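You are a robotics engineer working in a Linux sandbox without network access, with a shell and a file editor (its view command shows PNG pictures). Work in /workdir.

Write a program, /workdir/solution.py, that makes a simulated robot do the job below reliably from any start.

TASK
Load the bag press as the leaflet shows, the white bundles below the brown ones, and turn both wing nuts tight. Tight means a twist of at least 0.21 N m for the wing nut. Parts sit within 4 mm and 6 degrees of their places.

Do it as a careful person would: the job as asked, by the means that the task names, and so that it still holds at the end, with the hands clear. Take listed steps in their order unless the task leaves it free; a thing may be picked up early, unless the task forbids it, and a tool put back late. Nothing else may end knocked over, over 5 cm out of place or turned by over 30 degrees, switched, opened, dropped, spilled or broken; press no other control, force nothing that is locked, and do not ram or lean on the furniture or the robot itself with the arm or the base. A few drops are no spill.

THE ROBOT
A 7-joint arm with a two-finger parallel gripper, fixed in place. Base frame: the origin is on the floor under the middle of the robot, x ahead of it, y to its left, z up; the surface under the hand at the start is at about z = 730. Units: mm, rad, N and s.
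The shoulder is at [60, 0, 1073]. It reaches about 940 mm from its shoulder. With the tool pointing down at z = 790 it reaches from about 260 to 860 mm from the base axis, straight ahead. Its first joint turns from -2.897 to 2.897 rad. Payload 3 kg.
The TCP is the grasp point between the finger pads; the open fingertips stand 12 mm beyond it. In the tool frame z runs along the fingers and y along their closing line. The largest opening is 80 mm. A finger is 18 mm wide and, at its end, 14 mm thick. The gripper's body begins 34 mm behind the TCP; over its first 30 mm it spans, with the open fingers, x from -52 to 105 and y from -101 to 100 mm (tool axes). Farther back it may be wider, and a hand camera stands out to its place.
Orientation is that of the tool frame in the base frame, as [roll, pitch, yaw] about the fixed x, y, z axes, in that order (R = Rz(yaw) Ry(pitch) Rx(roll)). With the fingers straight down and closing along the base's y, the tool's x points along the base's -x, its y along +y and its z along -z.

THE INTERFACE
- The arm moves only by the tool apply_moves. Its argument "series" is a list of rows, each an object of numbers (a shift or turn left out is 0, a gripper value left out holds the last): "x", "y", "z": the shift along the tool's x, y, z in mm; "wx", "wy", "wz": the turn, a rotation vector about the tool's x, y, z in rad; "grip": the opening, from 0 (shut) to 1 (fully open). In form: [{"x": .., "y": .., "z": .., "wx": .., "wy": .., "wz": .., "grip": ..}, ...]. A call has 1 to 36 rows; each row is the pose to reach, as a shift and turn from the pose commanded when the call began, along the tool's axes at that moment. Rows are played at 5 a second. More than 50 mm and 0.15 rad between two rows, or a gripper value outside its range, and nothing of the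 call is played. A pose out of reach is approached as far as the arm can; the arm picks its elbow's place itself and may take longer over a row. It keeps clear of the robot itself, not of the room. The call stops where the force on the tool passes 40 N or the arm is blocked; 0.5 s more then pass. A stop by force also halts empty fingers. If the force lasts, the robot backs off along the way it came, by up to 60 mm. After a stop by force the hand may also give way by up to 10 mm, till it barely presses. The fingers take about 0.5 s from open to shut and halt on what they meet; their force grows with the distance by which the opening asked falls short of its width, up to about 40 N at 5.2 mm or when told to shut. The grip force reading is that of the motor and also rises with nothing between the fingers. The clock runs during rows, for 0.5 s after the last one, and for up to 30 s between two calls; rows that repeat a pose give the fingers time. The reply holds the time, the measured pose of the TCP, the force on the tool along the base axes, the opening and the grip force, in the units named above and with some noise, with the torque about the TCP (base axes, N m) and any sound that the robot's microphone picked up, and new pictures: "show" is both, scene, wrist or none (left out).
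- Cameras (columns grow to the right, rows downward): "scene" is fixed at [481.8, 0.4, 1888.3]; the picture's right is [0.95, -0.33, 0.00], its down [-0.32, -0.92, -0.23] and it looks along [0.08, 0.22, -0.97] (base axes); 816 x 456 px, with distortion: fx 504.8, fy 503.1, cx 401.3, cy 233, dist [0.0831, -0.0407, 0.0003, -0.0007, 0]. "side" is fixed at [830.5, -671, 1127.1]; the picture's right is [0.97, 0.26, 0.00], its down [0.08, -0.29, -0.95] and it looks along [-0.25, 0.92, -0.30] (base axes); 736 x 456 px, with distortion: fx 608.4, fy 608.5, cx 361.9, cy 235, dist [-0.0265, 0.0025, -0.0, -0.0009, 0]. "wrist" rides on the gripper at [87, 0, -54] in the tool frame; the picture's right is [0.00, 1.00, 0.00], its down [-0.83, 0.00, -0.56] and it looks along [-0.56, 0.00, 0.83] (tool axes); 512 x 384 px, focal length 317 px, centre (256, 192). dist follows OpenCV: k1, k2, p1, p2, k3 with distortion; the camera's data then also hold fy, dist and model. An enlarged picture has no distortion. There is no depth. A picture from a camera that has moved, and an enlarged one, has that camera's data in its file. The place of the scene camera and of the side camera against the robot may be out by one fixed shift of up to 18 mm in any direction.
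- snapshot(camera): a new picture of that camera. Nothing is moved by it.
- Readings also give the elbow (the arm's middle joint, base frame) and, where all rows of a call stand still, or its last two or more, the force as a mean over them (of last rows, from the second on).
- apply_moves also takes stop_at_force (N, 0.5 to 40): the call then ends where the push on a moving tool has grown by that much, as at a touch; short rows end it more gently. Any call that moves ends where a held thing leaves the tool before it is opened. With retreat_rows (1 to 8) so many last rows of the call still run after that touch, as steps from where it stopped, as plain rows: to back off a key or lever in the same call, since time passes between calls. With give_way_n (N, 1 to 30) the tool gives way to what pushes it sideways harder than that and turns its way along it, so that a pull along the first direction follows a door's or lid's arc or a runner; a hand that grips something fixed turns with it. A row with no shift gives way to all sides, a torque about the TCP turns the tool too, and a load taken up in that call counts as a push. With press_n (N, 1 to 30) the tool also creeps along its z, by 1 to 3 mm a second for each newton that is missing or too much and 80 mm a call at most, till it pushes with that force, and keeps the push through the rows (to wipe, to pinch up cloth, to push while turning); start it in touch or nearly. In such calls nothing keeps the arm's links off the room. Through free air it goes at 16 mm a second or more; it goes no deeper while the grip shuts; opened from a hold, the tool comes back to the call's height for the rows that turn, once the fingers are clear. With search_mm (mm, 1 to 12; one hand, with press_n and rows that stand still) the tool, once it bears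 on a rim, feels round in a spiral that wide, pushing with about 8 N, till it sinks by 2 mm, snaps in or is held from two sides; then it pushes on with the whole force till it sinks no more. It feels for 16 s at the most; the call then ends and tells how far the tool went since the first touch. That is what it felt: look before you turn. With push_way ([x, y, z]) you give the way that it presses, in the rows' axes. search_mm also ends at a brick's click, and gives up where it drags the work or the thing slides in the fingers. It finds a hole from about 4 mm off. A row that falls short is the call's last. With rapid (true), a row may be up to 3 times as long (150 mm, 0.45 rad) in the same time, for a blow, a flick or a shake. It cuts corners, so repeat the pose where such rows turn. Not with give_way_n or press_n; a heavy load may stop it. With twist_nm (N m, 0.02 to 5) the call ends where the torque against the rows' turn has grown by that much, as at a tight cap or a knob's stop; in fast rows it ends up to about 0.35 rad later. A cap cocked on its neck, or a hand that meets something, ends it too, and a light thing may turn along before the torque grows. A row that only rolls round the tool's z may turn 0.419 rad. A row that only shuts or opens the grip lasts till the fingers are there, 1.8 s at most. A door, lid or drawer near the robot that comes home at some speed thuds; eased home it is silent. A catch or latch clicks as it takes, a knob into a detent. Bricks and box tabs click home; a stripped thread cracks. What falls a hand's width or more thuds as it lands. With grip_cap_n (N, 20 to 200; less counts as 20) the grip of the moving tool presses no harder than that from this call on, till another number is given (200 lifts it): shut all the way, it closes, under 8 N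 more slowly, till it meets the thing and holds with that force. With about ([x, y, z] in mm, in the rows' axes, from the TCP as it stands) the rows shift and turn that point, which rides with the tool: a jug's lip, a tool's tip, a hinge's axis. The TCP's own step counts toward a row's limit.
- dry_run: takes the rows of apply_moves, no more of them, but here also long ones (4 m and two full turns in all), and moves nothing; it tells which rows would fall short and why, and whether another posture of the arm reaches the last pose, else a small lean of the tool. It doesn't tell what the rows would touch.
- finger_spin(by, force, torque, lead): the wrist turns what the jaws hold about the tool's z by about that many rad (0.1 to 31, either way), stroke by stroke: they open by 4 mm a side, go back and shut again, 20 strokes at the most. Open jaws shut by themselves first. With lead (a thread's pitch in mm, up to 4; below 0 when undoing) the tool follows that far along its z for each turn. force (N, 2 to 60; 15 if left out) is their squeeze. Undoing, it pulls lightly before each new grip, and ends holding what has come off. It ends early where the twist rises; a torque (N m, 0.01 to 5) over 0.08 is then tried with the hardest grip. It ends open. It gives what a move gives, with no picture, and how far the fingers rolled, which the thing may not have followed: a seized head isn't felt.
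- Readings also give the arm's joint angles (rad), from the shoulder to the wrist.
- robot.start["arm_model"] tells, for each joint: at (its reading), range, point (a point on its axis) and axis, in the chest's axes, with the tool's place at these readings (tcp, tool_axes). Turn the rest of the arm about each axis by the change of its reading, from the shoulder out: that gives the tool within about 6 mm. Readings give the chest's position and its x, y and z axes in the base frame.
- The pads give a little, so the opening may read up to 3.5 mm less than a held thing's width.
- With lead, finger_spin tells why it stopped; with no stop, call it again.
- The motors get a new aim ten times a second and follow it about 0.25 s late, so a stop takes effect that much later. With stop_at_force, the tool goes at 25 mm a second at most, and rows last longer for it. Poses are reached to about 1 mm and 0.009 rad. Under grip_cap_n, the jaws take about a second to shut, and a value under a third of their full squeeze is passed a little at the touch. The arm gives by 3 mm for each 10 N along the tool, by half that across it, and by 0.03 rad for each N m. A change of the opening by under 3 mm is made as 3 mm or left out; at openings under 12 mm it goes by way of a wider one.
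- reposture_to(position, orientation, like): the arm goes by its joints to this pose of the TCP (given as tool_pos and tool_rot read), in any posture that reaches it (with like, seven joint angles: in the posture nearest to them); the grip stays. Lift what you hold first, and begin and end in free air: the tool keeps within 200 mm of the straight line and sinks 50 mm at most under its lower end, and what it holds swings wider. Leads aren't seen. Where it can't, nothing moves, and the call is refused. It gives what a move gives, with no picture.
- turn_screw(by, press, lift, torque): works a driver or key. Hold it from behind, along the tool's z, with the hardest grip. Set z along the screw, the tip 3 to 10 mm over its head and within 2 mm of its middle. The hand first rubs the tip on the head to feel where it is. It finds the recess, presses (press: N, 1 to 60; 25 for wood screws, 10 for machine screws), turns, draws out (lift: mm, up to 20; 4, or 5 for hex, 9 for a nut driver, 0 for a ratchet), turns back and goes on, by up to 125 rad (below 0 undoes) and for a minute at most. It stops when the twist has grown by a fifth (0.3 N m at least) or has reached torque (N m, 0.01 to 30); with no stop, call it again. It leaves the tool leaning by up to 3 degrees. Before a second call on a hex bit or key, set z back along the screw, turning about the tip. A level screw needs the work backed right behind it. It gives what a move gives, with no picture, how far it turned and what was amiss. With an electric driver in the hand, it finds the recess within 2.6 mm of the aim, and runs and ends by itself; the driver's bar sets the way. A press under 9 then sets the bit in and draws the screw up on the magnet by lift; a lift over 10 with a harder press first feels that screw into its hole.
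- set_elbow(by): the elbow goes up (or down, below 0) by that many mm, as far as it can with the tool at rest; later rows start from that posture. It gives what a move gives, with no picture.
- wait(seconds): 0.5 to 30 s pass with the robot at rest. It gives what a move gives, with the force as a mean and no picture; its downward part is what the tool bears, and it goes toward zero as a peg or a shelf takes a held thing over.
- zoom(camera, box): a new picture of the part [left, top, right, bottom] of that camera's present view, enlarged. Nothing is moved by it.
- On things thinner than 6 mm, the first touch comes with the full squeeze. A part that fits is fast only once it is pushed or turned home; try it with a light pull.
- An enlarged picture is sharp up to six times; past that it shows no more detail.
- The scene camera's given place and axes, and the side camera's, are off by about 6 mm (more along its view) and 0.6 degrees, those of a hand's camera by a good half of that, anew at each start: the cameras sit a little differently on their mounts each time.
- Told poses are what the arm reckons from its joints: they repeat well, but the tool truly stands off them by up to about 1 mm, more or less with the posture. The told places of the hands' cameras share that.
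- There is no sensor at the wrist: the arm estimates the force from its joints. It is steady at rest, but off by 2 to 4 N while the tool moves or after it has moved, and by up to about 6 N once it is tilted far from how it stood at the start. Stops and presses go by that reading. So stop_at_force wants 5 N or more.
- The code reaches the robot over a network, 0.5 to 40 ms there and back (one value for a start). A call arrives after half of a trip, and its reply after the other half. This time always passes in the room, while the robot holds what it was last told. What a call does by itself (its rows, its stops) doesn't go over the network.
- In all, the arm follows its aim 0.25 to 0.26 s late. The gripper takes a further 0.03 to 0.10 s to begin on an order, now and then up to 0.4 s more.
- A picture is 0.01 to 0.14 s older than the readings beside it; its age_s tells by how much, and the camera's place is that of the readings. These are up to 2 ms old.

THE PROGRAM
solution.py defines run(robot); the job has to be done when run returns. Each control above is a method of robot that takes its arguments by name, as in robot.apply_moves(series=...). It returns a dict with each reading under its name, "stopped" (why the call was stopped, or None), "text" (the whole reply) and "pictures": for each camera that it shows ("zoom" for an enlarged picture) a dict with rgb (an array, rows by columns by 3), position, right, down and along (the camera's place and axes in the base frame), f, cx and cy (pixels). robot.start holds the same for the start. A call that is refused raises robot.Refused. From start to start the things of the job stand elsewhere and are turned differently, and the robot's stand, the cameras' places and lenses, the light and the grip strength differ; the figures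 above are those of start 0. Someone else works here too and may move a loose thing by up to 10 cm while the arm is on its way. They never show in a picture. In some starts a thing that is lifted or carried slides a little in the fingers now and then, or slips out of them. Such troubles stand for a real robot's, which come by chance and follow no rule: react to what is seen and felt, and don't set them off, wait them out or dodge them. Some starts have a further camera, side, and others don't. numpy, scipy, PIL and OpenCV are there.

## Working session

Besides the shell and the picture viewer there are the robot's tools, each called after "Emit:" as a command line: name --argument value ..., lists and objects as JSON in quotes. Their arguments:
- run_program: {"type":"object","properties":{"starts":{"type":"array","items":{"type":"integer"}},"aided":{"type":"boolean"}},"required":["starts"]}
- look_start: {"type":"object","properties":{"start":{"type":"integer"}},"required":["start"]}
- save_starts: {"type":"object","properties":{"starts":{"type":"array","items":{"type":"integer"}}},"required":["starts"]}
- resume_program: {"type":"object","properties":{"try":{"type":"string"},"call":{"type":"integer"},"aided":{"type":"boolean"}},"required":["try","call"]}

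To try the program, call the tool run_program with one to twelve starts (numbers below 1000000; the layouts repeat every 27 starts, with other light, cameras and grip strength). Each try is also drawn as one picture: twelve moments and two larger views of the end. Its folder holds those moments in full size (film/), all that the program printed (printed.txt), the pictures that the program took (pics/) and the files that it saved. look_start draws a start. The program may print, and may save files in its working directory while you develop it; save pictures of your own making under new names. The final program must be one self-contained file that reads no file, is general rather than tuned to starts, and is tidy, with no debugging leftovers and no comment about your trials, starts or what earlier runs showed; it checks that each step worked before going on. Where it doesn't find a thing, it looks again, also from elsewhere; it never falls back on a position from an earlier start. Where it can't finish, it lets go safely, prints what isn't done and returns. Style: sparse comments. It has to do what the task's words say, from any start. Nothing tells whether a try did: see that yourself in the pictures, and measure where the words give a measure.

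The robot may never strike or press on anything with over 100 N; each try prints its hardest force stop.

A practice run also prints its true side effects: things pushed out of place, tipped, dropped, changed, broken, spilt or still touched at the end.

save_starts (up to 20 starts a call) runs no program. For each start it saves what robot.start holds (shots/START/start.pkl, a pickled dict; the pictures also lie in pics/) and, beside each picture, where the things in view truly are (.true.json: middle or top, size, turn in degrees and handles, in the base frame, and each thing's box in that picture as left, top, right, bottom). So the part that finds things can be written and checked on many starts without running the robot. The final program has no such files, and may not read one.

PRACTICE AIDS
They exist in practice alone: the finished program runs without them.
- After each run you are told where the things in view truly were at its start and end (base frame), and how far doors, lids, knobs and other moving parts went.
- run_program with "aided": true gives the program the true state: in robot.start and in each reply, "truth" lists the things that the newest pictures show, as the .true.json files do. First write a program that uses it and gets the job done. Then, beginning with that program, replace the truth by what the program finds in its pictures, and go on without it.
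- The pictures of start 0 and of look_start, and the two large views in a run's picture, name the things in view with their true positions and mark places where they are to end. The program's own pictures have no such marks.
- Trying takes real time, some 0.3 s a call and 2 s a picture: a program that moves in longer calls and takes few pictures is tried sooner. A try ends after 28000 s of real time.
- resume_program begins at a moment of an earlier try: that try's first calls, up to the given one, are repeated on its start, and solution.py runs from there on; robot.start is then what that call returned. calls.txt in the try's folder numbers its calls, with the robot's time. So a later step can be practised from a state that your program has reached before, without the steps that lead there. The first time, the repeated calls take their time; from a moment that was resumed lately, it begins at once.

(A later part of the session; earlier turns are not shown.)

Emit:
resume_program --try "025_start6" --call 274

```text
start 6: the program ran to its end; ended at 422 s after 4 calls; force stops 1, the hardest at 40 N; side effects: none; picture: runs/026_start6/film.png
truly, at the start (base frame, mm): press bed middle [511.0, 425.0, 801.0], turned -40.0 degrees; white bag bundle middle [246.0, 573.0, 738.0], turned 47.0 degrees; press board middle [627.0, 262.0, 735.0], turned 47.0 degrees; white bag bundle middle [411.0, 340.0, 738.0], turned -60.0 degrees; press board middle [711.0, 230.0, 735.0], turned 45.0 degrees; brown bag bundle middle [308.0, 505.0, 738.0], turned 47.0 degrees; press board middle [846.0, 136.0, 735.0], turned -97.0 degrees; brown bag bundle middle [127.0, 650.0, 738.0], turned -16.0 degrees; press beam middle [454.0, 750.0, 741.0], turned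 -42.0 degrees; washer middle [358.0, 716.0, 748.0], turned -36.0 degrees; washer middle [402.0, 683.0, 748.0], turned -36.0 degrees; wing nut middle [186.0, 727.0, 739.0], turned -139.0 degrees; wing nut middle [416.0, 597.0, 739.0], turned -32.0 degrees
truly, at the end (base frame, mm): press bed middle [511.0, 425.0, 801.0], turned -40.0 degrees; white bag bundle middle [511.0, 425.0, 777.0], turned -40.0 degrees; press board middle [511.0, 425.0, 764.0], turned -40.0 degrees; white bag bundle middle [513.0, 425.0, 752.0], turned -39.0 degrees; press board middle [511.0, 425.0, 790.0], turned 140.0 degrees; brown bag bundle middle [510.0, 425.0, 803.0], turned -40.0 degrees; press board middle [511.0, 424.0, 816.0], turned -40.0 degrees; brown bag bundle middle [511.0, 424.0, 829.0], turned -39.0 degrees; press beam middle [527.0, 677.0, 741.0], turned -41.0 degrees; washer middle [358.0, 716.0, 748.0], turned -36.0 degrees; washer middle [402.0, 683.0, 748.0], turned -36.0 degrees; wing nut middle [186.0, 727.0, 739.0], turned -139.0 degrees; wing nut middle [416.0, 597.0, 739.0], turned -32.0 degrees; leaflet middle [713.0, 735.0, 863.0], turned -46.0 degrees; washer rest middle [342.0, 727.0, 738.0], turned -36.0 degrees
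time_s: 420.7
tool_pos: [534.0, 680.5, 766.0]
tool_rot: [3.138, -0.264, 0.585]
force: [-0.8, 0.6, 1.2]
ft_torque: [-0.11, -0.15, -0.04]
opening: 0.0
grip_force: 0.0
joint angles: [0.953, 1.285, 0.044, 0.855, -0.204, 0.766, -2.634]
elbow: [246.0, 267.8, 1082.9]
joints allow a turn about the tool's z of: [5.061, -1.047]
chest position: [-0.2, 0.1, 1073.0]
chest axes: [[1.0, 0.0, 0.0], [0.0, 1.0, 0.0], [0.0, 0.0, 1.0]]
stops so far: 1
stopped in row 2: the force on the tool changed by as much as was asked; the commanded pose now lies on the row's line, as far along as the tool got
(0, 0) [534.3, 681.0, 766.0] [-1.0, 0.0, 4.7] [0.06, -0.22, -0.13] [0.953, 1.288, 0.045, 0.85, -0.206, 0.766, -2.634] None
(6, 0) [534.2, 681.2, 765.9] [0.6, 0.4, 0.0] [0.08, -0.15, -0.09] [0.953, 1.292, 0.045, 0.843, -0.206, 0.771, -2.634] stopped in row 1: the force on the tool passed its limit at 40 N (the readings are from after the stop); the commanded pose is now the measured one
```

```bash
cd /workdir; ls; wc -l src/*; cat dev/build.sh; cat dev/ed.py; cat dev/lg
```

```text
__pycache__
dev
pics
runs
shots
solution.py
src
start0
tmp
  103 src/a_core.py
  188 src/b_arm.py
  181 src/c_view.py
  101 src/d_models.py
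  181 src/e_find.py
  131 src/f_room.py
  195 src/g_plan.py
   78 src/h_hand.py
  346 src/i_eyes.py
  300 src/j_job.py
 1804 total
#!/bin/bash
cd /workdir
cat src/?_*.py > solution.py
[ "$1" = final ] || cat dev/trace.py $1 >> solution.py
python3 -m py_compile solution.py && (python3 -m pyflakes solution.py 2>/dev/null; wc -l solution.py)
import glob
def path(n): return glob.glob(f'/workdir/src/{n}_*.py')[0]
def sub(n, old, new):
    s=open(path(n)).read(); assert s.count(old)==1,(n,old,s.count(old)); open(path(n),'w').write(s.replace(old,new))
def between(n, a, b, new):
    s=open(path(n)).read(); assert s.count(a)==1,(n,a,s.count(a)); i=s.index(a); j=s.index(b,i) if b else len(s); open(path(n),'w').write(s[:i]+new+s[j:])
#!/bin/bash
# lg RUN_START [pattern]
f=$(ls -d /workdir/runs/$1*/log.txt | head -1)
grep -v -e '^ *pic #' -e 'key joints' -e 'key mean' -e 'key stops so' -e 'reposture #' $f | sed 's/^ *//; s/ -> None//; s#/0.0/0.0>#>#g' | grep -E "${2:-.}" | cut -c1-${3:-170}
```

```bash
cd /workdir; cat src/a_core.py src/b_arm.py src/c_view.py
```

```text
"""Loads the bag press and tightens its two wing nuts. Units: mm, rad, N."""
import heapq
import math
from contextlib import suppress
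from dataclasses import dataclass
from functools import cache, partial
from itertools import islice, product, takewhile
from math import pi, radians

import cv2
import numpy as np
from scipy.optimize import least_squares
from scipy.spatial.transform import Rotation

UP = np.array([0.0, 0.0, 1.0])


class Trouble(Exception):
    """A step didn't work."""


# ---------------------------------------------------------------- geometry

def rotation(vector):
    return cv2.Rodrigues(np.asarray(vector, float))[0]


def turn_between(a, b):
    """The turn from orientation a to b, as a vector in base axes."""
    return Rotation.from_matrix(b @ a.T).as_rotvec()


def yawed(angle):
    return rotation([0, 0, angle])


def way(angle):
    return np.array([math.cos(angle), math.sin(angle), 0.0])


def heading(v):
    return math.atan2(v[1], v[0])


def wrap(angle, period=2 * pi):
    return (angle + period / 2) % period - period / 2


def length(v):
    return float(np.linalg.norm(v))


def at_height(p, z):
    return np.array([p[0], p[1], z])


def hand_at(angle, pitch=0.0):
    """Fingers down, the tool's x at this heading; a positive pitch raises the camera."""
    return yawed(angle) @ np.diag([1.0, -1.0, -1.0]) @ rotation([0, pitch, 0])


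@dataclass
class Pose:
    p: np.ndarray
    R: np.ndarray

    def __matmul__(self, other):
        return Pose(self.p + self.R @ other.p, self.R @ other.R)

    def inverse(self):
        return Pose(-self.R.T @ self.p, self.R.T)

    def place(self, points):
        return np.asarray(points, float) @ self.R.T + self.p

    def local(self, points):
        return (np.asarray(points, float) - self.p) @ self.R

    def shifted(self, by):
        return Pose(self.p + by, self.R)

    def lifted_to(self, z):
        return Pose(at_height(self.p, z), self.R)

    def nudged(self, step):
        """Shifted and turned along its own axes."""
        return self @ Pose(np.asarray(step[:3], float), rotation(step[3:]))

    def toward(self, other, part):
        return Pose(self.p + part * (other.p - self.p), rotation(part * turn_between(self.R, other.R)) @ self.R)

    def apart(self, other):
        return length(other.p - self.p), length(turn_between(self.R, other.R))

    @property
    def yaw(self):
        return heading(self.R[:, 0])


def frame(x=0.0, y=0.0, z=0.0, yaw=0.0):
    return Pose(np.array([x, y, z], float), yawed(yaw))


# ---------------------------------------------------------------- the arm

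def tool_pose(reading):
    return Pose(np.array(reading["tool_pos"], float), Rotation.from_euler("xyz", reading["tool_rot"]).as_matrix())


class Chain:
    """The arm's kinematics, with the elbow kept upright."""

    def __init__(self, start):
        model = start["arm_model"]
        chest = Pose(np.array(start["chest position"], float), np.array(start["chest axes"], float).T)
        self.zero = np.array(model["at"])
        self.low, self.high = np.array(model["range"]).T
        self.points = chest.place(model["point"])
        self.axes = np.array(model["axis"]) @ chest.R.T
        self.axes /= np.linalg.norm(self.axes, axis=1, keepdims=True)
        self.tool = Pose(chest.place(model["tcp"]), chest.R @ np.array(model["tool_axes"]).T)
        self.shoulder, elbow, wrist = self.points[[0, 3, 5]]
        self.span = length(elbow - self.shoulder) + length(wrist - elbow)
        self.wrist = self.tool.local(wrist)

    def azimuth(self, p):
        return heading(p - self.shoulder)

    def radius(self, p):
        return length((p - self.shoulder)[:2])

    def polar(self, azimuth, radius, z):
        return at_height(self.shoulder + radius * way(azimuth), z)

    def forward(self, q):
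        R, t = np.eye(3), np.zeros(3)
        points, axes = np.empty((7, 3)), np.empty((7, 3))
        for i, angle in enumerate(q - self.zero):
            points[i], axes[i] = R @ self.points[i] + t, R @ self.axes[i]
            R = R @ rotation(self.axes[i] * angle)
            t = points[i] - R @ self.points[i]
        return Pose(t, R) @ self.tool, points, axes

    def roll_of(self, pose):
        """Roughly the last joint's angle at this pose."""
        z = pose.R[:, 2]
        upright = rotation(np.cross(z, -UP) * math.acos(min(1, -z[2])) / max(length(z[:2]), 1e-9)) @ pose.R
        middle = (self.low[6] + self.high[6]) / 2
        return middle + wrap(pi - heading(upright[:, 0]) + self.azimuth(pose.p) - middle)

    def slack(self, pose):
        """How much farther the arm could stretch."""
        shoulder = pose.local(self.shoulder)
        return self.span - math.hypot(length(shoulder[:2]) - length(self.wrist[:2]), shoulder[2] - self.wrist[2])

    def solve(self, pose, margin=0.1):
        """Joint angles for the pose, or None where a joint would be nearer than margin to its stop."""
        if self.slack(pose) < 0:
            return None
        q = np.array([self.azimuth(pose.p), 0.6, 0, 1.6, 0, 0.9, self.roll_of(pose)])
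        free = [0, 1, 3, 4, 5, 6]
        for _ in range(40):
            tool, points, axes = self.forward(q)
            error = np.r_[(pose.p - tool.p) / 300, turn_between(tool.R, pose.R)]
            if length(error) < 2e-3:
                inside = np.all(q > self.low + margin) and np.all(q < self.high - margin)
                return q if inside and abs(q[4]) < 1.4 else None
            J = np.c_[np.cross(axes, tool.p - points) / 300, axes][free].T
            step = np.linalg.solve(J.T @ J + 1e-3 * np.eye(6), J.T @ error)
            q[free] += step * min(1, 0.5 / length(step))
            q[3] = max(q[3], 0.4)
        return None


class Arm:
    def __init__(self, robot):
        self.robot = robot
        self.chain = Chain(robot.start)
        self.note(robot.start)
        self.aim = self.pose

    def note(self, reply):
        self.reply = reply
        self.pose = tool_pose(reply)
        self.joints = np.array(reply["joint angles"])
        self.opening = reply["opening"]
        return reply

    def rows(self, poses):
        names = ("x", "y", "z", "wx", "wy", "wz")
        steps = [np.r_[pose.p - self.aim.p, turn_between(self.aim.R, pose.R)].reshape(2, 3) @ self.aim.R
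                 for pose in poses]
        return [dict(zip(names, step.ravel().tolist())) for step in steps]

    def play(self, poses, opening=None, **options):
        """Goes through the poses; tells whether it came to the last one."""
        for first in range(0, len(poses), 18):
            part = poses[first:first + 18]
            rows = self.rows(part)
            if opening is not None:
                rows[0]["grip"] = opening / 80
            self.note(self.robot.apply_moves(series=rows, **options))
            off, askew = self.pose.apart(part[-1])
            if self.reply["stopped"] or off > 6 or askew > 0.06:
                self.aim = self.pose
                return False
            self.aim = part[-1] if options else part[-1].toward(self.pose, 0.4)
        return True

    def line(self, goal, step=40, **options):
        off, askew = self.aim.apart(goal)
        n = max(1, math.ceil(off / step), math.ceil(askew / 0.13))
        return self.play([self.aim.toward(goal, i / n) for i in range(1, n + 1)] + [goal], **options)

    def move(self, goal, **options):
        if not self.line(goal, **options):
            raise Trouble(self.reply["stopped"] or "the arm fell short")

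    def settle(self, goal):
        """Works off what is left of the way after a move."""
        self.move(goal)
        for _ in range(4):
            off, askew = self.pose.apart(goal)
            if off < 0.5 and askew < 0.004:
                return
            self.aim = self.pose.toward(self.aim, 0.3)
            self.play([goal] * 2)

    def lower(self, z, force):
        """Goes straight down to z; tells whether it got there without a touch."""
        goal = self.aim.lifted_to(z)
        reached = self.line(goal, step=20, stop_at_force=force)
        self.aim = goal.lifted_to(self.aim.p[2])
        return reached

    def roll(self, angle, sink, step, **options):
        """Turns about the tool's z and sinks along it; tells whether nothing stopped it."""
        n = math.ceil(abs(angle) / step)
        rows = [{"wz": angle * i / n, "z": sink * i / n} for i in range(1, n + 1)]
        self.note(self.robot.apply_moves(series=rows, **options))
        self.aim = self.pose if self.reply["stopped"] or "press_n" in options else self.aim.nudged([0, 0, sink, 0, 0, angle])
        return not self.reply["stopped"]

    def grip(self, opening, **options):
        self.note(self.robot.apply_moves(series=[{"grip": opening / 80}] * 2, **options))
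        return self.opening

    def travel(self, path, opening=None):
        """Follows a long path, and brings the elbow back upright where it drifts."""
        n = math.ceil((len(path) + 1) / math.ceil((len(path) + 1) / 14))
        path = path + path[-1:]
        for first in range(0, len(path), n):
            part = path[first:first + n]
            self.play(part, opening)
            if self.reply["stopped"]:
                raise Trouble(self.reply["stopped"])
            joints = self.chain.solve(part[-1], 0.02)
            if joints is not None and np.abs(joints - self.joints).max() > (0.3 if first + n < len(path) else 0.12):
                self.reposture(part[-1], joints)
        off, askew = self.pose.apart(path[-1])
        if off > 6 or askew > 0.06:
            raise Trouble("the arm fell short")

    def reposture(self, pose, joints):
        angles = Rotation.from_matrix(pose.R).as_euler("xyz")
        try:
            self.note(self.robot.reposture_to(position=pose.p.tolist(), orientation=angles.tolist(),
                                              like=joints.tolist()))
        except self.robot.Refused:
            return
        self.aim = self.pose

    def sweep(self, start, goal):
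        """Poses on an arc round the shoulder, rolling the way that the last joint allows."""
        chain = self.chain
        ends = []
        for pose in (start, goal):
            azimuth, roll = chain.azimuth(pose.p), chain.roll_of(pose)
            lean = turn_between(hand_at(pi - roll), yawed(-azimuth) @ pose.R)
            ends.append(np.r_[azimuth, chain.radius(pose.p), pose.p[2], roll, lean])

        def pose_at(s):
            azimuth, radius, z, roll, *lean = ends[0] + s * (ends[1] - ends[0])
            return Pose(chain.polar(azimuth, radius, z), yawed(azimuth) @ rotation(lean) @ hand_at(pi - roll))

        probes = [pose_at(s) for s in np.linspace(0, 1, 13)]
        gaps = np.array([a.apart(b) for a, b in zip(probes, probes[1:])])
        n = max(1, math.ceil(12 * (gaps / [42, 0.135]).max()))
        return [pose_at(i / n) for i in range(1, n + 1)]


# ---------------------------------------------------------------- pictures

def camera_pose(picture):
    axes = np.c_[picture["right"], picture["down"], picture["along"]]
    return Pose(np.array(picture["position"], float), Rotation.from_matrix(axes).as_matrix())


def sample(image, pixels):
    return cv2.remap(image, np.asarray(pixels, np.float32), None, cv2.INTER_LINEAR, borderMode=cv2.BORDER_REPLICATE)


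def ramp(x, zero, one):
    return np.clip((x - zero) / (one - zero), 0, 1)


def edge_strength(change):
    """The size of a change of colour, with hue counting more than brightness."""
    return np.linalg.norm(3 * change - 2 * change.mean(-1, keepdims=True), axis=-1)


class View:
    """A picture and its camera. Its tones are log(red/green), log(blue/green) and log(green)."""

    def __init__(self, picture):
        self.rgb = cv2.GaussianBlur(np.asarray(picture["rgb"], np.float32), (0, 0), 0.7)
        red, green, blue = cv2.split(np.log(self.rgb + 4))
        self.tones = cv2.merge([red - green, blue - green, green])
        self.pose = self.told = camera_pose(picture)
        self.focal = np.array([picture["f"], picture.get("fy", picture["f"])])
        self.middle = np.array([picture["cx"], picture["cy"]]) - 0.5
        self.radial = picture["dist"][:2] if "dist" in picture else (0, 0)
        self.size = np.array(self.rgb.shape[1::-1])

    def project(self, points):
        local = self.pose.local(points)
        flat = np.clip(local[..., :2] / np.maximum(local[..., 2:], 1), -1.2, 1.2)
        r2 = (flat ** 2).sum(-1, keepdims=True)
        return flat * (1 + self.radial[0] * r2 + self.radial[1] * r2 ** 2) * self.focal + self.middle

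    def holds(self, pixels, border=0):
        return np.all((pixels >= border) & (pixels <= self.size - 1 - border), axis=-1)

    def pixels_per_mm(self, point):
        return self.focal[0] / self.pose.local(point)[2]

    def table_tone(self):
        """The table is the greenest large thing in view."""
        tones = self.tones[::3, ::3].reshape(-1, 3)
        return np.median(tones[tones[:, 0] < np.percentile(tones[:, 0], 12) + 0.06], axis=0)

    def on_level(self, pixel, z):
        ray = self.pose.R @ np.r_[(pixel - self.middle) / self.focal, 1]
        return self.pose.p + ray * (z - self.pose.p[2]) / ray[2]

    def edges_near(self, pixels, normals, reach):
        """For each pixel, the offset along its normal to the likeliest edge, and how clear that is."""
        steps = np.arange(-math.ceil(reach) - 2, math.ceil(reach) + 3)
        grid = pixels[:, None] + steps[:, None] * normals[:, None]
        along = normals[:, None, ::-1] * [1, -1]
        profile = sum(sample(self.rgb, grid + t * along) for t in (-1.5, 0, 1.5)) / 3
        slope = edge_strength(profile[:, 2:] - profile[:, :-2])
        before, here, after = slope[:, :-2], slope[:, 1:-1], slope[:, 2:]
        offsets = steps[2:-2] + np.clip(0.5 * (after - before) / np.maximum(2 * here - before - after, 1e-6), -1, 1)
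        clear = here / (here + 15) * ((here >= before) & (here > after))
        best = np.arange(len(pixels)), np.argmax(clear * np.exp(-(offsets / reach) ** 2), axis=1)
        return offsets[best], clear[best]


class Camera:
    """Its told pose is corrected by base, in the base frame, and by mount, in its own."""

    def __init__(self, robot, name):
        self.robot, self.name = robot, name
        self.base = self.mount = frame()

    def corrected(self, view):
        view.pose = self.base @ view.told @ self.mount
        return view

    def snapshot(self):
        return self.corrected(View(self.robot.snapshot(camera=self.name)["pictures"][self.name]))


class HandCamera(Camera):
    def __init__(self, arm):
        super().__init__(arm.robot, "wrist")
        self.arm = arm
        self.lens = View(arm.robot.start["pictures"]["wrist"])
        self.eye = arm.pose.inverse() @ self.lens.told

    def pose_at(self, tool):
        return tool @ self.eye @ self.mount

    def zoom(self, point, radius):
        lens = self.lens
        lens.pose = self.pose_at(self.arm.pose)
        half = lens.size * np.clip(radius * lens.pixels_per_mm(point) / lens.size[1], 1 / 12, 1 / 2)
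        middle = np.clip(lens.project(point), half, lens.size - half)
        box = np.r_[middle - half, middle + half].round().astype(int).tolist()
        return self.corrected(View(self.robot.zoom(camera=self.name, box=box)["pictures"]["zoom"]))


def drawn(view, outline, pose):
    """An outline's points, with their pixels and their normals in the picture."""
    points, tangents = outline(pose.local(view.pose.p))
    pixels = view.project(pose.place(points))
    ahead = view.project(pose.place(points + 0.1 * tangents)) - pixels
    return points, pixels, ahead[:, ::-1] * [1, -1] / (np.linalg.norm(ahead, axis=1, keepdims=True) + 1e-9)


def search_edges(view, outline, guesses, reach, grain):
    """Slides each guess over the picture, up to reach mm and level; gives (score, pose) pairs, the best first."""
    scale = min(1.0, 1 / (grain * view.pixels_per_mm(guesses[0].p)))
    small = cv2.resize(view.rgb, None, fx=scale, fy=scale, interpolation=cv2.INTER_AREA)
    gx, gy = (cv2.Sobel(small, cv2.CV_32F, *d, scale=0.25) for d in ((1, 0), (0, 1)))
    slopes = [edge_strength(gx * math.cos(a) + gy * math.sin(a)) for a in np.arange(12) * pi / 12]
    n = math.ceil(reach * scale * view.pixels_per_mm(guesses[0].p))
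    maps = np.array([np.pad(cv2.GaussianBlur(np.maximum(here - across, 0) / (here + 12), (0, 0), 0.8), 2 * n + 1)
                     for here, across in zip(slopes, slopes[6:] + slopes[:6])])
    windows = np.lib.stride_tricks.sliding_window_view(maps, (2 * n + 1, 2 * n + 1), axis=(1, 2))
    found = []
    for guess in guesses:
        _, pixels, normals = drawn(view, outline, guess)
        bins = np.round(np.arctan2(normals[:, 1], normals[:, 0]) * 12 / pi).astype(int) % 12
        corners = np.round((pixels + 0.5) * scale - 0.5).astype(int) + n + 1
        u, v = np.clip(corners, 0, np.array(windows.shape[2:0:-1]) - 1).T
        _, score, _, shift = cv2.minMaxLoc(windows[bins, v, u].mean(0))
        pixel = view.project(guess.p) + (np.array(shift) - n) / scale
        found.append((score, Pose(view.on_level(pixel, guess.p[2]), guess.R)))
    return sorted(found, key=lambda pair: -pair[0])


def fit_edges(views, outline, pose_of, spread, reaches):
    """Fits an outline to the edges in the views.

    pose_of(x, view) poses it for the unknowns x, which start at 0 and are known to about spread.
    reaches are the search widths in mm, round by round. Gives x and the share of the outline that lies on an edge.
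    """
    spread = np.asarray(spread, float)
    x = np.zeros(len(spread))
    share = 0.0
    for reach in reaches:
        rows = []
        for view in views:
            pose = pose_of(x, view)
            points, pixels, normals = drawn(view, outline, pose)
            seen = view.holds(pixels, 4)
            if seen.sum() < 8:
                continue
            points, pixels, normals = points[seen], pixels[seen], normals[seen]
            wide = max(1.5, reach * view.pixels_per_mm(pose.p))
            offsets, clear = view.edges_near(pixels, normals, wide)
            slopes = [((view.project(pose_of(x + 1e-3 * step, view).place(points)) - pixels) * normals).sum(1) / 1e-3
                      for step in np.diag(spread)]
            rows.append(np.c_[np.transpose(slopes), offsets, clear, np.full(len(points), wide)])
        if not rows:
            return x, 0.0
        rows = np.vstack(rows)
        J, (offsets, clear, wide) = rows[:, :-3], rows[:, -3:].T
        step = np.zeros(len(x))
        for tolerance in (0.6, 0.4, 0.3, 0.3):
            weights = clear / (1 + ((offsets - J @ step) / (tolerance * wide)) ** 2) ** 2 / (1 + 0.3 * wide) ** 2
            step = np.linalg.solve((J.T * weights) @ J + np.eye(len(x)), (J.T * weights) @ offsets - x / spread)
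        x = x + step * spread
        share = float(np.mean(ramp(clear, 0.1, 0.4) * np.exp(-((offsets - J @ step) / (0.7 * wide)) ** 2)))
    return x, share


def fit_pose(views, outline, guess, spread, reaches):
    """Refines a pose; spread holds how far it may be off along and about its own axes."""
    free = np.flatnonzero(spread)

    def pose_of(x, _=None):
        step = np.zeros(6)
        step[free] = x
        return guess.nudged(step)

    x, share = fit_edges(views, outline, pose_of, np.asarray(spread)[free], reaches)
    return pose_of(x), share
```

```bash
cd /workdir; cat src/d_models.py src/e_find.py
```

```text
# ---------------------------------------------------------------- the parts
# Each has its origin under its middle. An outline gives the points and tangents of the edges that an eye sees.

TABLE = 730.0
STUD_X = 108.0
STUD_HEIGHT = 142.0
RIB_HEIGHT = 8.0
SIZES = {
    "bed": (270, 90, 14), "white bundle": (160, 54, 16), "brown bundle": (160, 54, 16), "board": (256, 56, 10),
    "beam": (256, 56, 22), "rest": (200, 60, 8), "washer": (30, 30, 4), "nut": (18, 50, 26),
    "stud": (10, 10, STUD_HEIGHT), "metal": (44, 44, 20),
}
ORDER = ("white bundle", "board", "white bundle", "board", "brown bundle", "board", "brown bundle", "beam")
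WING = np.array([(7, 2.7), (12.3, 2.7), (24, 11.8), (24.8, 14.5), (24.8, 22), (23.6, 24.8), (21, 26), (17.5, 26),
                 (15, 24.3), (7, 11)])
WING_NORMALS = np.array([(b - a)[::-1] * [1, -1] / length(b - a) for a, b in zip(WING, WING[1:])])
HUB_RADIUS, HUB_HEIGHT, BORE_RADIUS = 9.0, 12.3, 5.2


def segment(a, b, gap=5.0):
    a, b = np.array(a, float), np.array(b, float)
    n = max(1, round(length(b - a) / gap))
    return a + np.outer((np.arange(n) + 0.5) / n, b - a), np.tile((b - a) / length(b - a), (n, 1))


def circle(middle, radius, n, facing=0.0, half=pi):
    angles = facing + half * ((np.arange(n) + 0.5) * 2 / n - 1)
    cos, sin = np.cos(angles), np.sin(angles)
    return middle + radius * np.c_[cos, sin, np.zeros(n)], np.c_[-sin, cos, np.zeros(n)]


def flanks(middle, radius, bottom, top, eye, gap):
    """The two lines that bound an upright cylinder."""
    toward = eye - middle
    angle = math.acos(min(1, radius / max(length(toward[:2]), 1e-6)))
    feet = [middle + radius * way(heading(toward) + side * angle) for side in (-1, 1)]
    return [segment(at_height(foot, bottom), at_height(foot, top), gap) for foot in feet]


def joined(pieces):
    return np.vstack([piece[0] for piece in pieces]), np.vstack([piece[1] for piece in pieces])


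def slab_outline(kind, eye):
    half = np.array(SIZES[kind]) / 2
    top = 2 * half[2]
    pieces = []
    for axis, side in product((0, 1), (-1, 1)):
        face_shows = side * eye[axis] > half[axis]
        ends = np.zeros((2, 3))
        ends[:, axis] = side * half[axis]
        ends[:, 1 - axis] = np.array([-1, 1]) * (half[1 - axis] - 3)
        ends[:, 2] = 0 if face_shows and kind != "board" else top
        pieces.append(segment(*ends, gap=8))
    if kind in ("board", "beam"):
        pieces += [circle(np.array([x, 0, top]), 6.2, 20) for x in (-STUD_X, STUD_X)]
    if "bundle" in kind:
        pieces += [segment((x, -24, top), (x, 24, top), 4) for x in (-15, 15)]
    return joined(pieces)


def stud_outline(eye):
    """With the origin in the middle of the tip."""
    tip = np.zeros(3)
    return joined([circle(tip, 4, 24), circle(-1.5 * UP, 5, 16, heading(eye), 1.8), *flanks(tip, 5, -7, -1.5, eye, 1)])


def washer_outline(eye):
    return joined([circle(4 * UP, 15, 48), circle(4 * UP, 5.5, 24), circle(0 * UP, 15, 14, heading(eye), 1.2)])


def tilt_of(thing):
    return math.acos(np.clip(thing.pose.R[2, 2], -1, 1))


def inside_nut(points):
    x, y, z = np.moveaxis(np.abs(points) * [1, 1, 0] + points * UP, -1, 0)
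    r = np.hypot(x, y)
    hub = (r < HUB_RADIUS - 0.2) & (r > BORE_RADIUS + 0.2) & (z > 0.2) & (z < HUB_HEIGHT - 0.2)
    depth = np.stack([y, z], -1) @ WING_NORMALS.T - (WING[:-1] * WING_NORMALS).sum(1)
    return hub | ((x < 1.5) & (y > 7) & (depth.max(-1) < -0.3))


def nut_outline(eye):
    pieces = flanks(np.zeros(3), HUB_RADIUS, 0.5, HUB_HEIGHT - 0.5, eye, 1.5)
    for z, faces_eye in ((0, eye[2] < 0), (HUB_HEIGHT, eye[2] > HUB_HEIGHT)):
        pieces.append(circle(z * UP, HUB_RADIUS, 32))
        if faces_eye:
            pieces.append(circle(z * UP, BORE_RADIUS, 20))
    for side, face in product((-1, 1), (-1, 1)):
        for a, b, normal in zip(WING, WING[1:], WING_NORMALS):
            rim_shows = normal @ ((side * eye[1], eye[2]) - a) > 0
            if rim_shows != (face * eye[0] > 2):
                pieces.append(segment((1.6 * face, side * a[0], a[1]), (1.6 * face, side * b[0], b[1]), 1.6))
    points, tangents = joined(pieces)
    rays = eye - points
    rays /= np.linalg.norm(rays, axis=1, keepdims=True)
    seen = ~inside_nut(points[:, None] + np.arange(0, 30, 1.5)[:, None] * rays[:, None]).any(1)
    return points[seen], tangents[seen]


# ---------------------------------------------------------------- finding things by colour and size

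COLOURS = {"table": (0, 0), "grey": (0.22, 0.04), "wood": (0.36, -0.24), "red": (0.95, -0.14)}
COLOUR_OF = {"bed": "grey", "white bundle": "grey", "brown bundle": "wood", "board": "wood", "rest": "wood",
             "beam": "red"}


@dataclass(eq=False)
class Thing:
    kind: str
    pose: Pose
    score: float = 1.0


def colours_of(tones):
    """The nearest of the colours, for tones taken against the table's."""
    nearest = np.argmin([np.linalg.norm(tones[..., :2] - tone, axis=-1) for tone in COLOURS.values()], axis=0)
    return {name: nearest == i for i, name in enumerate(COLOURS)}


class Plan:
    """A view redrawn from straight above at one level, as maps of where each colour is."""

    def __init__(self, view, middle, half, level, grain):
        self.middle, self.grain, self.n = at_height(middle, level), grain, round(half / grain)
        steps = np.arange(-self.n, self.n + 1) * grain
        x, y = np.meshgrid(steps, steps)
        self.points = self.middle + np.dstack([x, y, np.zeros_like(x)])
        pixels = view.project(self.points)
        self.tones = sample(view.tones, pixels) - view.table_tone()
        self.seen = view.holds(pixels)
        self.maps = {name: np.float32(mask & self.seen) for name, mask in colours_of(self.tones).items()}

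    def depth(self, mask):
        """How far each point lies within the mask."""
        return cv2.distanceTransform(np.uint8(mask), cv2.DIST_L2, 5) * self.grain

    def best(self, score, angles, count, spacing):
        """The best places for a pattern. score(mean) rates it; mean(colour, x0, x1, y0, y1) averages over a box."""
        size = (2 * self.n + 1,) * 2
        top, top_angle = np.full(size, -np.inf, np.float32), np.zeros(size, np.float32)
        for angle in angles:
            turn = cv2.getRotationMatrix2D((self.n, self.n), math.degrees(angle), 1)
            turned = {}

            def mean(colour, x0, x1, y0, y1):
                if colour not in turned:
                    turned[colour] = cv2.warpAffine(self.maps[colour], turn, size)
                box = [2 * round((d / self.grain - 1) / 2) + 1 for d in (x1 - x0, y1 - y0)]
                shift = np.array([[1, 0, -(x0 + x1) / 2 / self.grain], [0, 1, -(y0 + y1) / 2 / self.grain]])
                return cv2.warpAffine(cv2.blur(turned[colour], box), shift, size)

            rated = cv2.warpAffine(score(mean), turn, size, flags=cv2.INTER_LINEAR | cv2.WARP_INVERSE_MAP)
            top_angle[rated > top] = angle
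            top = np.maximum(top, rated)
        found = []
        for _ in range(count):
            _, value, _, (u, v) = cv2.minMaxLoc(top)
            found.append((value, Pose(self.points[v, u], yawed(float(top_angle[v, u])))))
            cv2.circle(top, (u, v), round(spacing / self.grain), -1.0, -1)
        return found


def find_slabs(view, kind, middle, half, grain, count, base=TABLE):
    x, y, height = np.array(SIZES[kind]) * [0.5, 0.5, 1]
    colour = COLOUR_OF[kind]
    plan = Plan(view, middle, half, base + height, grain)
    if kind == "bed":
        plan.maps[colour] *= ramp(plan.tones[..., 2], 0.3, 0)
    plan.maps["goes on"] = np.maximum(plan.maps[colour], ~plan.seen)
    ends = [(x + 2, x + 12, -y, y), (-x - 12, -x - 2, -y, y)]
    sides = [(-x, x, y + 2, y + 12), (-x, x, -y - 12, -y - 2)]

    def score(mean):
        around = sum(mean("table", *box) for box in ends + sides) / 4
        return mean(colour, -x, x, -y, y) - np.maximum(*(mean("goes on", *box) for box in ends)) - 0.5 * (1 - around)

    found = plan.best(score, np.radians(np.arange(0, 180, 3)), count, 45)
    return [Thing(kind, pose.lifted_to(base), value) for value, pose in found if value > 0.45]


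def find_leaflet(view, middle):
    """Its pose has the origin in the middle of its foot, and y pointing behind it."""
    def score(mean):
        beside = mean("table", 230, 260, 0, 30) + mean("table", -260, -230, 0, 30)
        return np.minimum(1 - mean("table", -205, 205, 0, 20), mean("table", -205, 205, -20, 0)) \
            + 0.25 * beside - mean("table", -200, 200, 20, 150) - 0.5

    plan = Plan(view, middle, 900, TABLE, 4)
    _, rough = plan.best(score, heading(middle) + np.radians(np.arange(-162, -17, 6)), 1, 0)[0]
    value, pose = Plan(view, rough.p, 340, TABLE, 2).best(score, rough.yaw + np.radians(np.arange(-5, 5.5)), 1, 0)[0]
    return [Thing("leaflet", pose, value)] if value > 0.55 else []


def over(thing, points, margin):
    local = np.abs(thing.pose.local(points))
    return (local[..., 0] < SIZES[thing.kind][0] / 2 + margin) & (local[..., 1] < SIZES[thing.kind][1] / 2 + margin)


def find_metal(view, middle, half, grain, known, base=TABLE):
    """Small grey things: washers and nuts."""
    plan = Plan(view, middle, half, base + 14, grain)
    grey = np.uint8(plan.maps["grey"] * (plan.tones[..., 1] > -0.045))
    for thing in known:
        if COLOUR_OF.get(thing.kind) == "grey":
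            grey[over(thing, plan.points, 6)] = 0
        if thing.kind == "leaflet":
            x, y, _ = np.moveaxis(thing.pose.local(plan.points), -1, 0)
            grey[(y > -8) & (np.abs(x) < 220 + 0.3 * y)] = 0
    grey = cv2.morphologyEx(grey, cv2.MORPH_OPEN, np.ones((round(5.5 / grain),) * 2))
    _, labels, stats, _ = cv2.connectedComponentsWithStats(grey)
    grey[stats[labels, 2:4].max(-1) * grain > 120] = 0
    rated = cv2.GaussianBlur(np.float32(grey), (0, 0), 12 / grain)
    found = []
    while True:
        _, value, _, (u, v) = cv2.minMaxLoc(rated)
        if value < 0.17:
            return found
        found.append(Thing("metal", frame(*plan.points[v, u, :2], base), value))
        cv2.circle(rated, (u, v), round(32 / grain), 0.0, -1)


def fit_slab(view, kind, guess):
    spread = [4, 4, 0.5, 0, 0, 0.03]
    return fit_pose([view], lambda eye: slab_outline(kind, eye), guess, spread, [5, 3.5, 2.5, 1.5, 1.2])


def find_all_slabs(view, middle, half, grain, wanted, likely):
    """Up to the wanted number of each kind, no two in one place."""
    wanted, things = dict(wanted), []
    slabs = [thing for kind, count in wanted.items() if count
             for thing in find_slabs(view, kind, middle, half, grain, count + 4)]
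    for thing in sorted(slabs, key=lambda thing: -thing.score):
        if wanted[thing.kind] and likely(thing) and not any(over(other, thing.pose.p, 10) for other in things):
            wanted[thing.kind] -= 1
            things.append(thing)
    return things


def best_fit(view, outline, guesses, reach, grain, spread, tries):
    """Searches for a small part and refines the likeliest poses; gives the best one and its share of edges."""
    found = search_edges(view, outline, guesses, reach, grain)[:tries]
    reaches = grain * np.array([3, 2.5, 2, 1.5, 1, 0.8, 0.8])
    return max((fit_pose([view], outline, pose, spread, reaches) for _, pose in found), key=lambda pair: pair[1])


def fit_stud(view, point, reach):
    return best_fit(view, stud_outline, [Pose(point, np.eye(3))], reach, 0.25, [1, 1, 0, 0, 0, 0], 1)


def fit_washer(view, point, reach, levels):
    guesses = [Pose(at_height(point, z), np.eye(3)) for z in levels]
    return best_fit(view, washer_outline, guesses, reach, 0.6, [2, 2, 0.5, 0.01, 0.01, 0], len(levels))


def fit_nut(view, point, reach, base):
    """Tries the nut lying, rolled onto a wing, leaning on both wings and standing."""
    guesses = []
    for tilt, roll, step in ((88, 0, 10), (88, 22, 15), (88, -22, 15), (117, 0, 15), (0, 0, 10)):
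        for yaw in range(0, 360 if tilt else 180, step):
            R = Rotation.from_euler("ZYZ", [yaw, tilt, roll], degrees=True).as_matrix()
            guesses.append(Pose(at_height(point, base + (10 if tilt else 13)) - 13 * R[:, 2], R))
    return best_fit(view, nut_outline, guesses, reach, 0.8, [4, 4, 4, 0.15, 0.15, 0.15], 6)


def greyness(view, thing, table_tone):
    """The share of a washer or a nut's hub that has the colour of metal."""
    ring, _ = circle(4 * UP, 10, 24) if thing.kind == "washer" else circle(6 * UP, 7, 24)
    tones = sample(view.tones, view.project(thing.pose.place(ring))[None]) - table_tone
    return colours_of(tones)["grey"].mean()


def underside(thing):
    """The height of its lowest point."""
    if thing.kind == "washer":
        return thing.pose.place(circle(0 * UP, 15, 16)[0])[:, 2].min()
    hub = [circle(z * UP, HUB_RADIUS, 24)[0] for z in (0, HUB_HEIGHT)]
    wings = [np.c_[np.full(len(WING), x), WING * [side, 1]] for x, side in product((-1.6, 1.6), (-1, 1))]
    return thing.pose.place(np.vstack(hub + wings))[:, 2].min()
```

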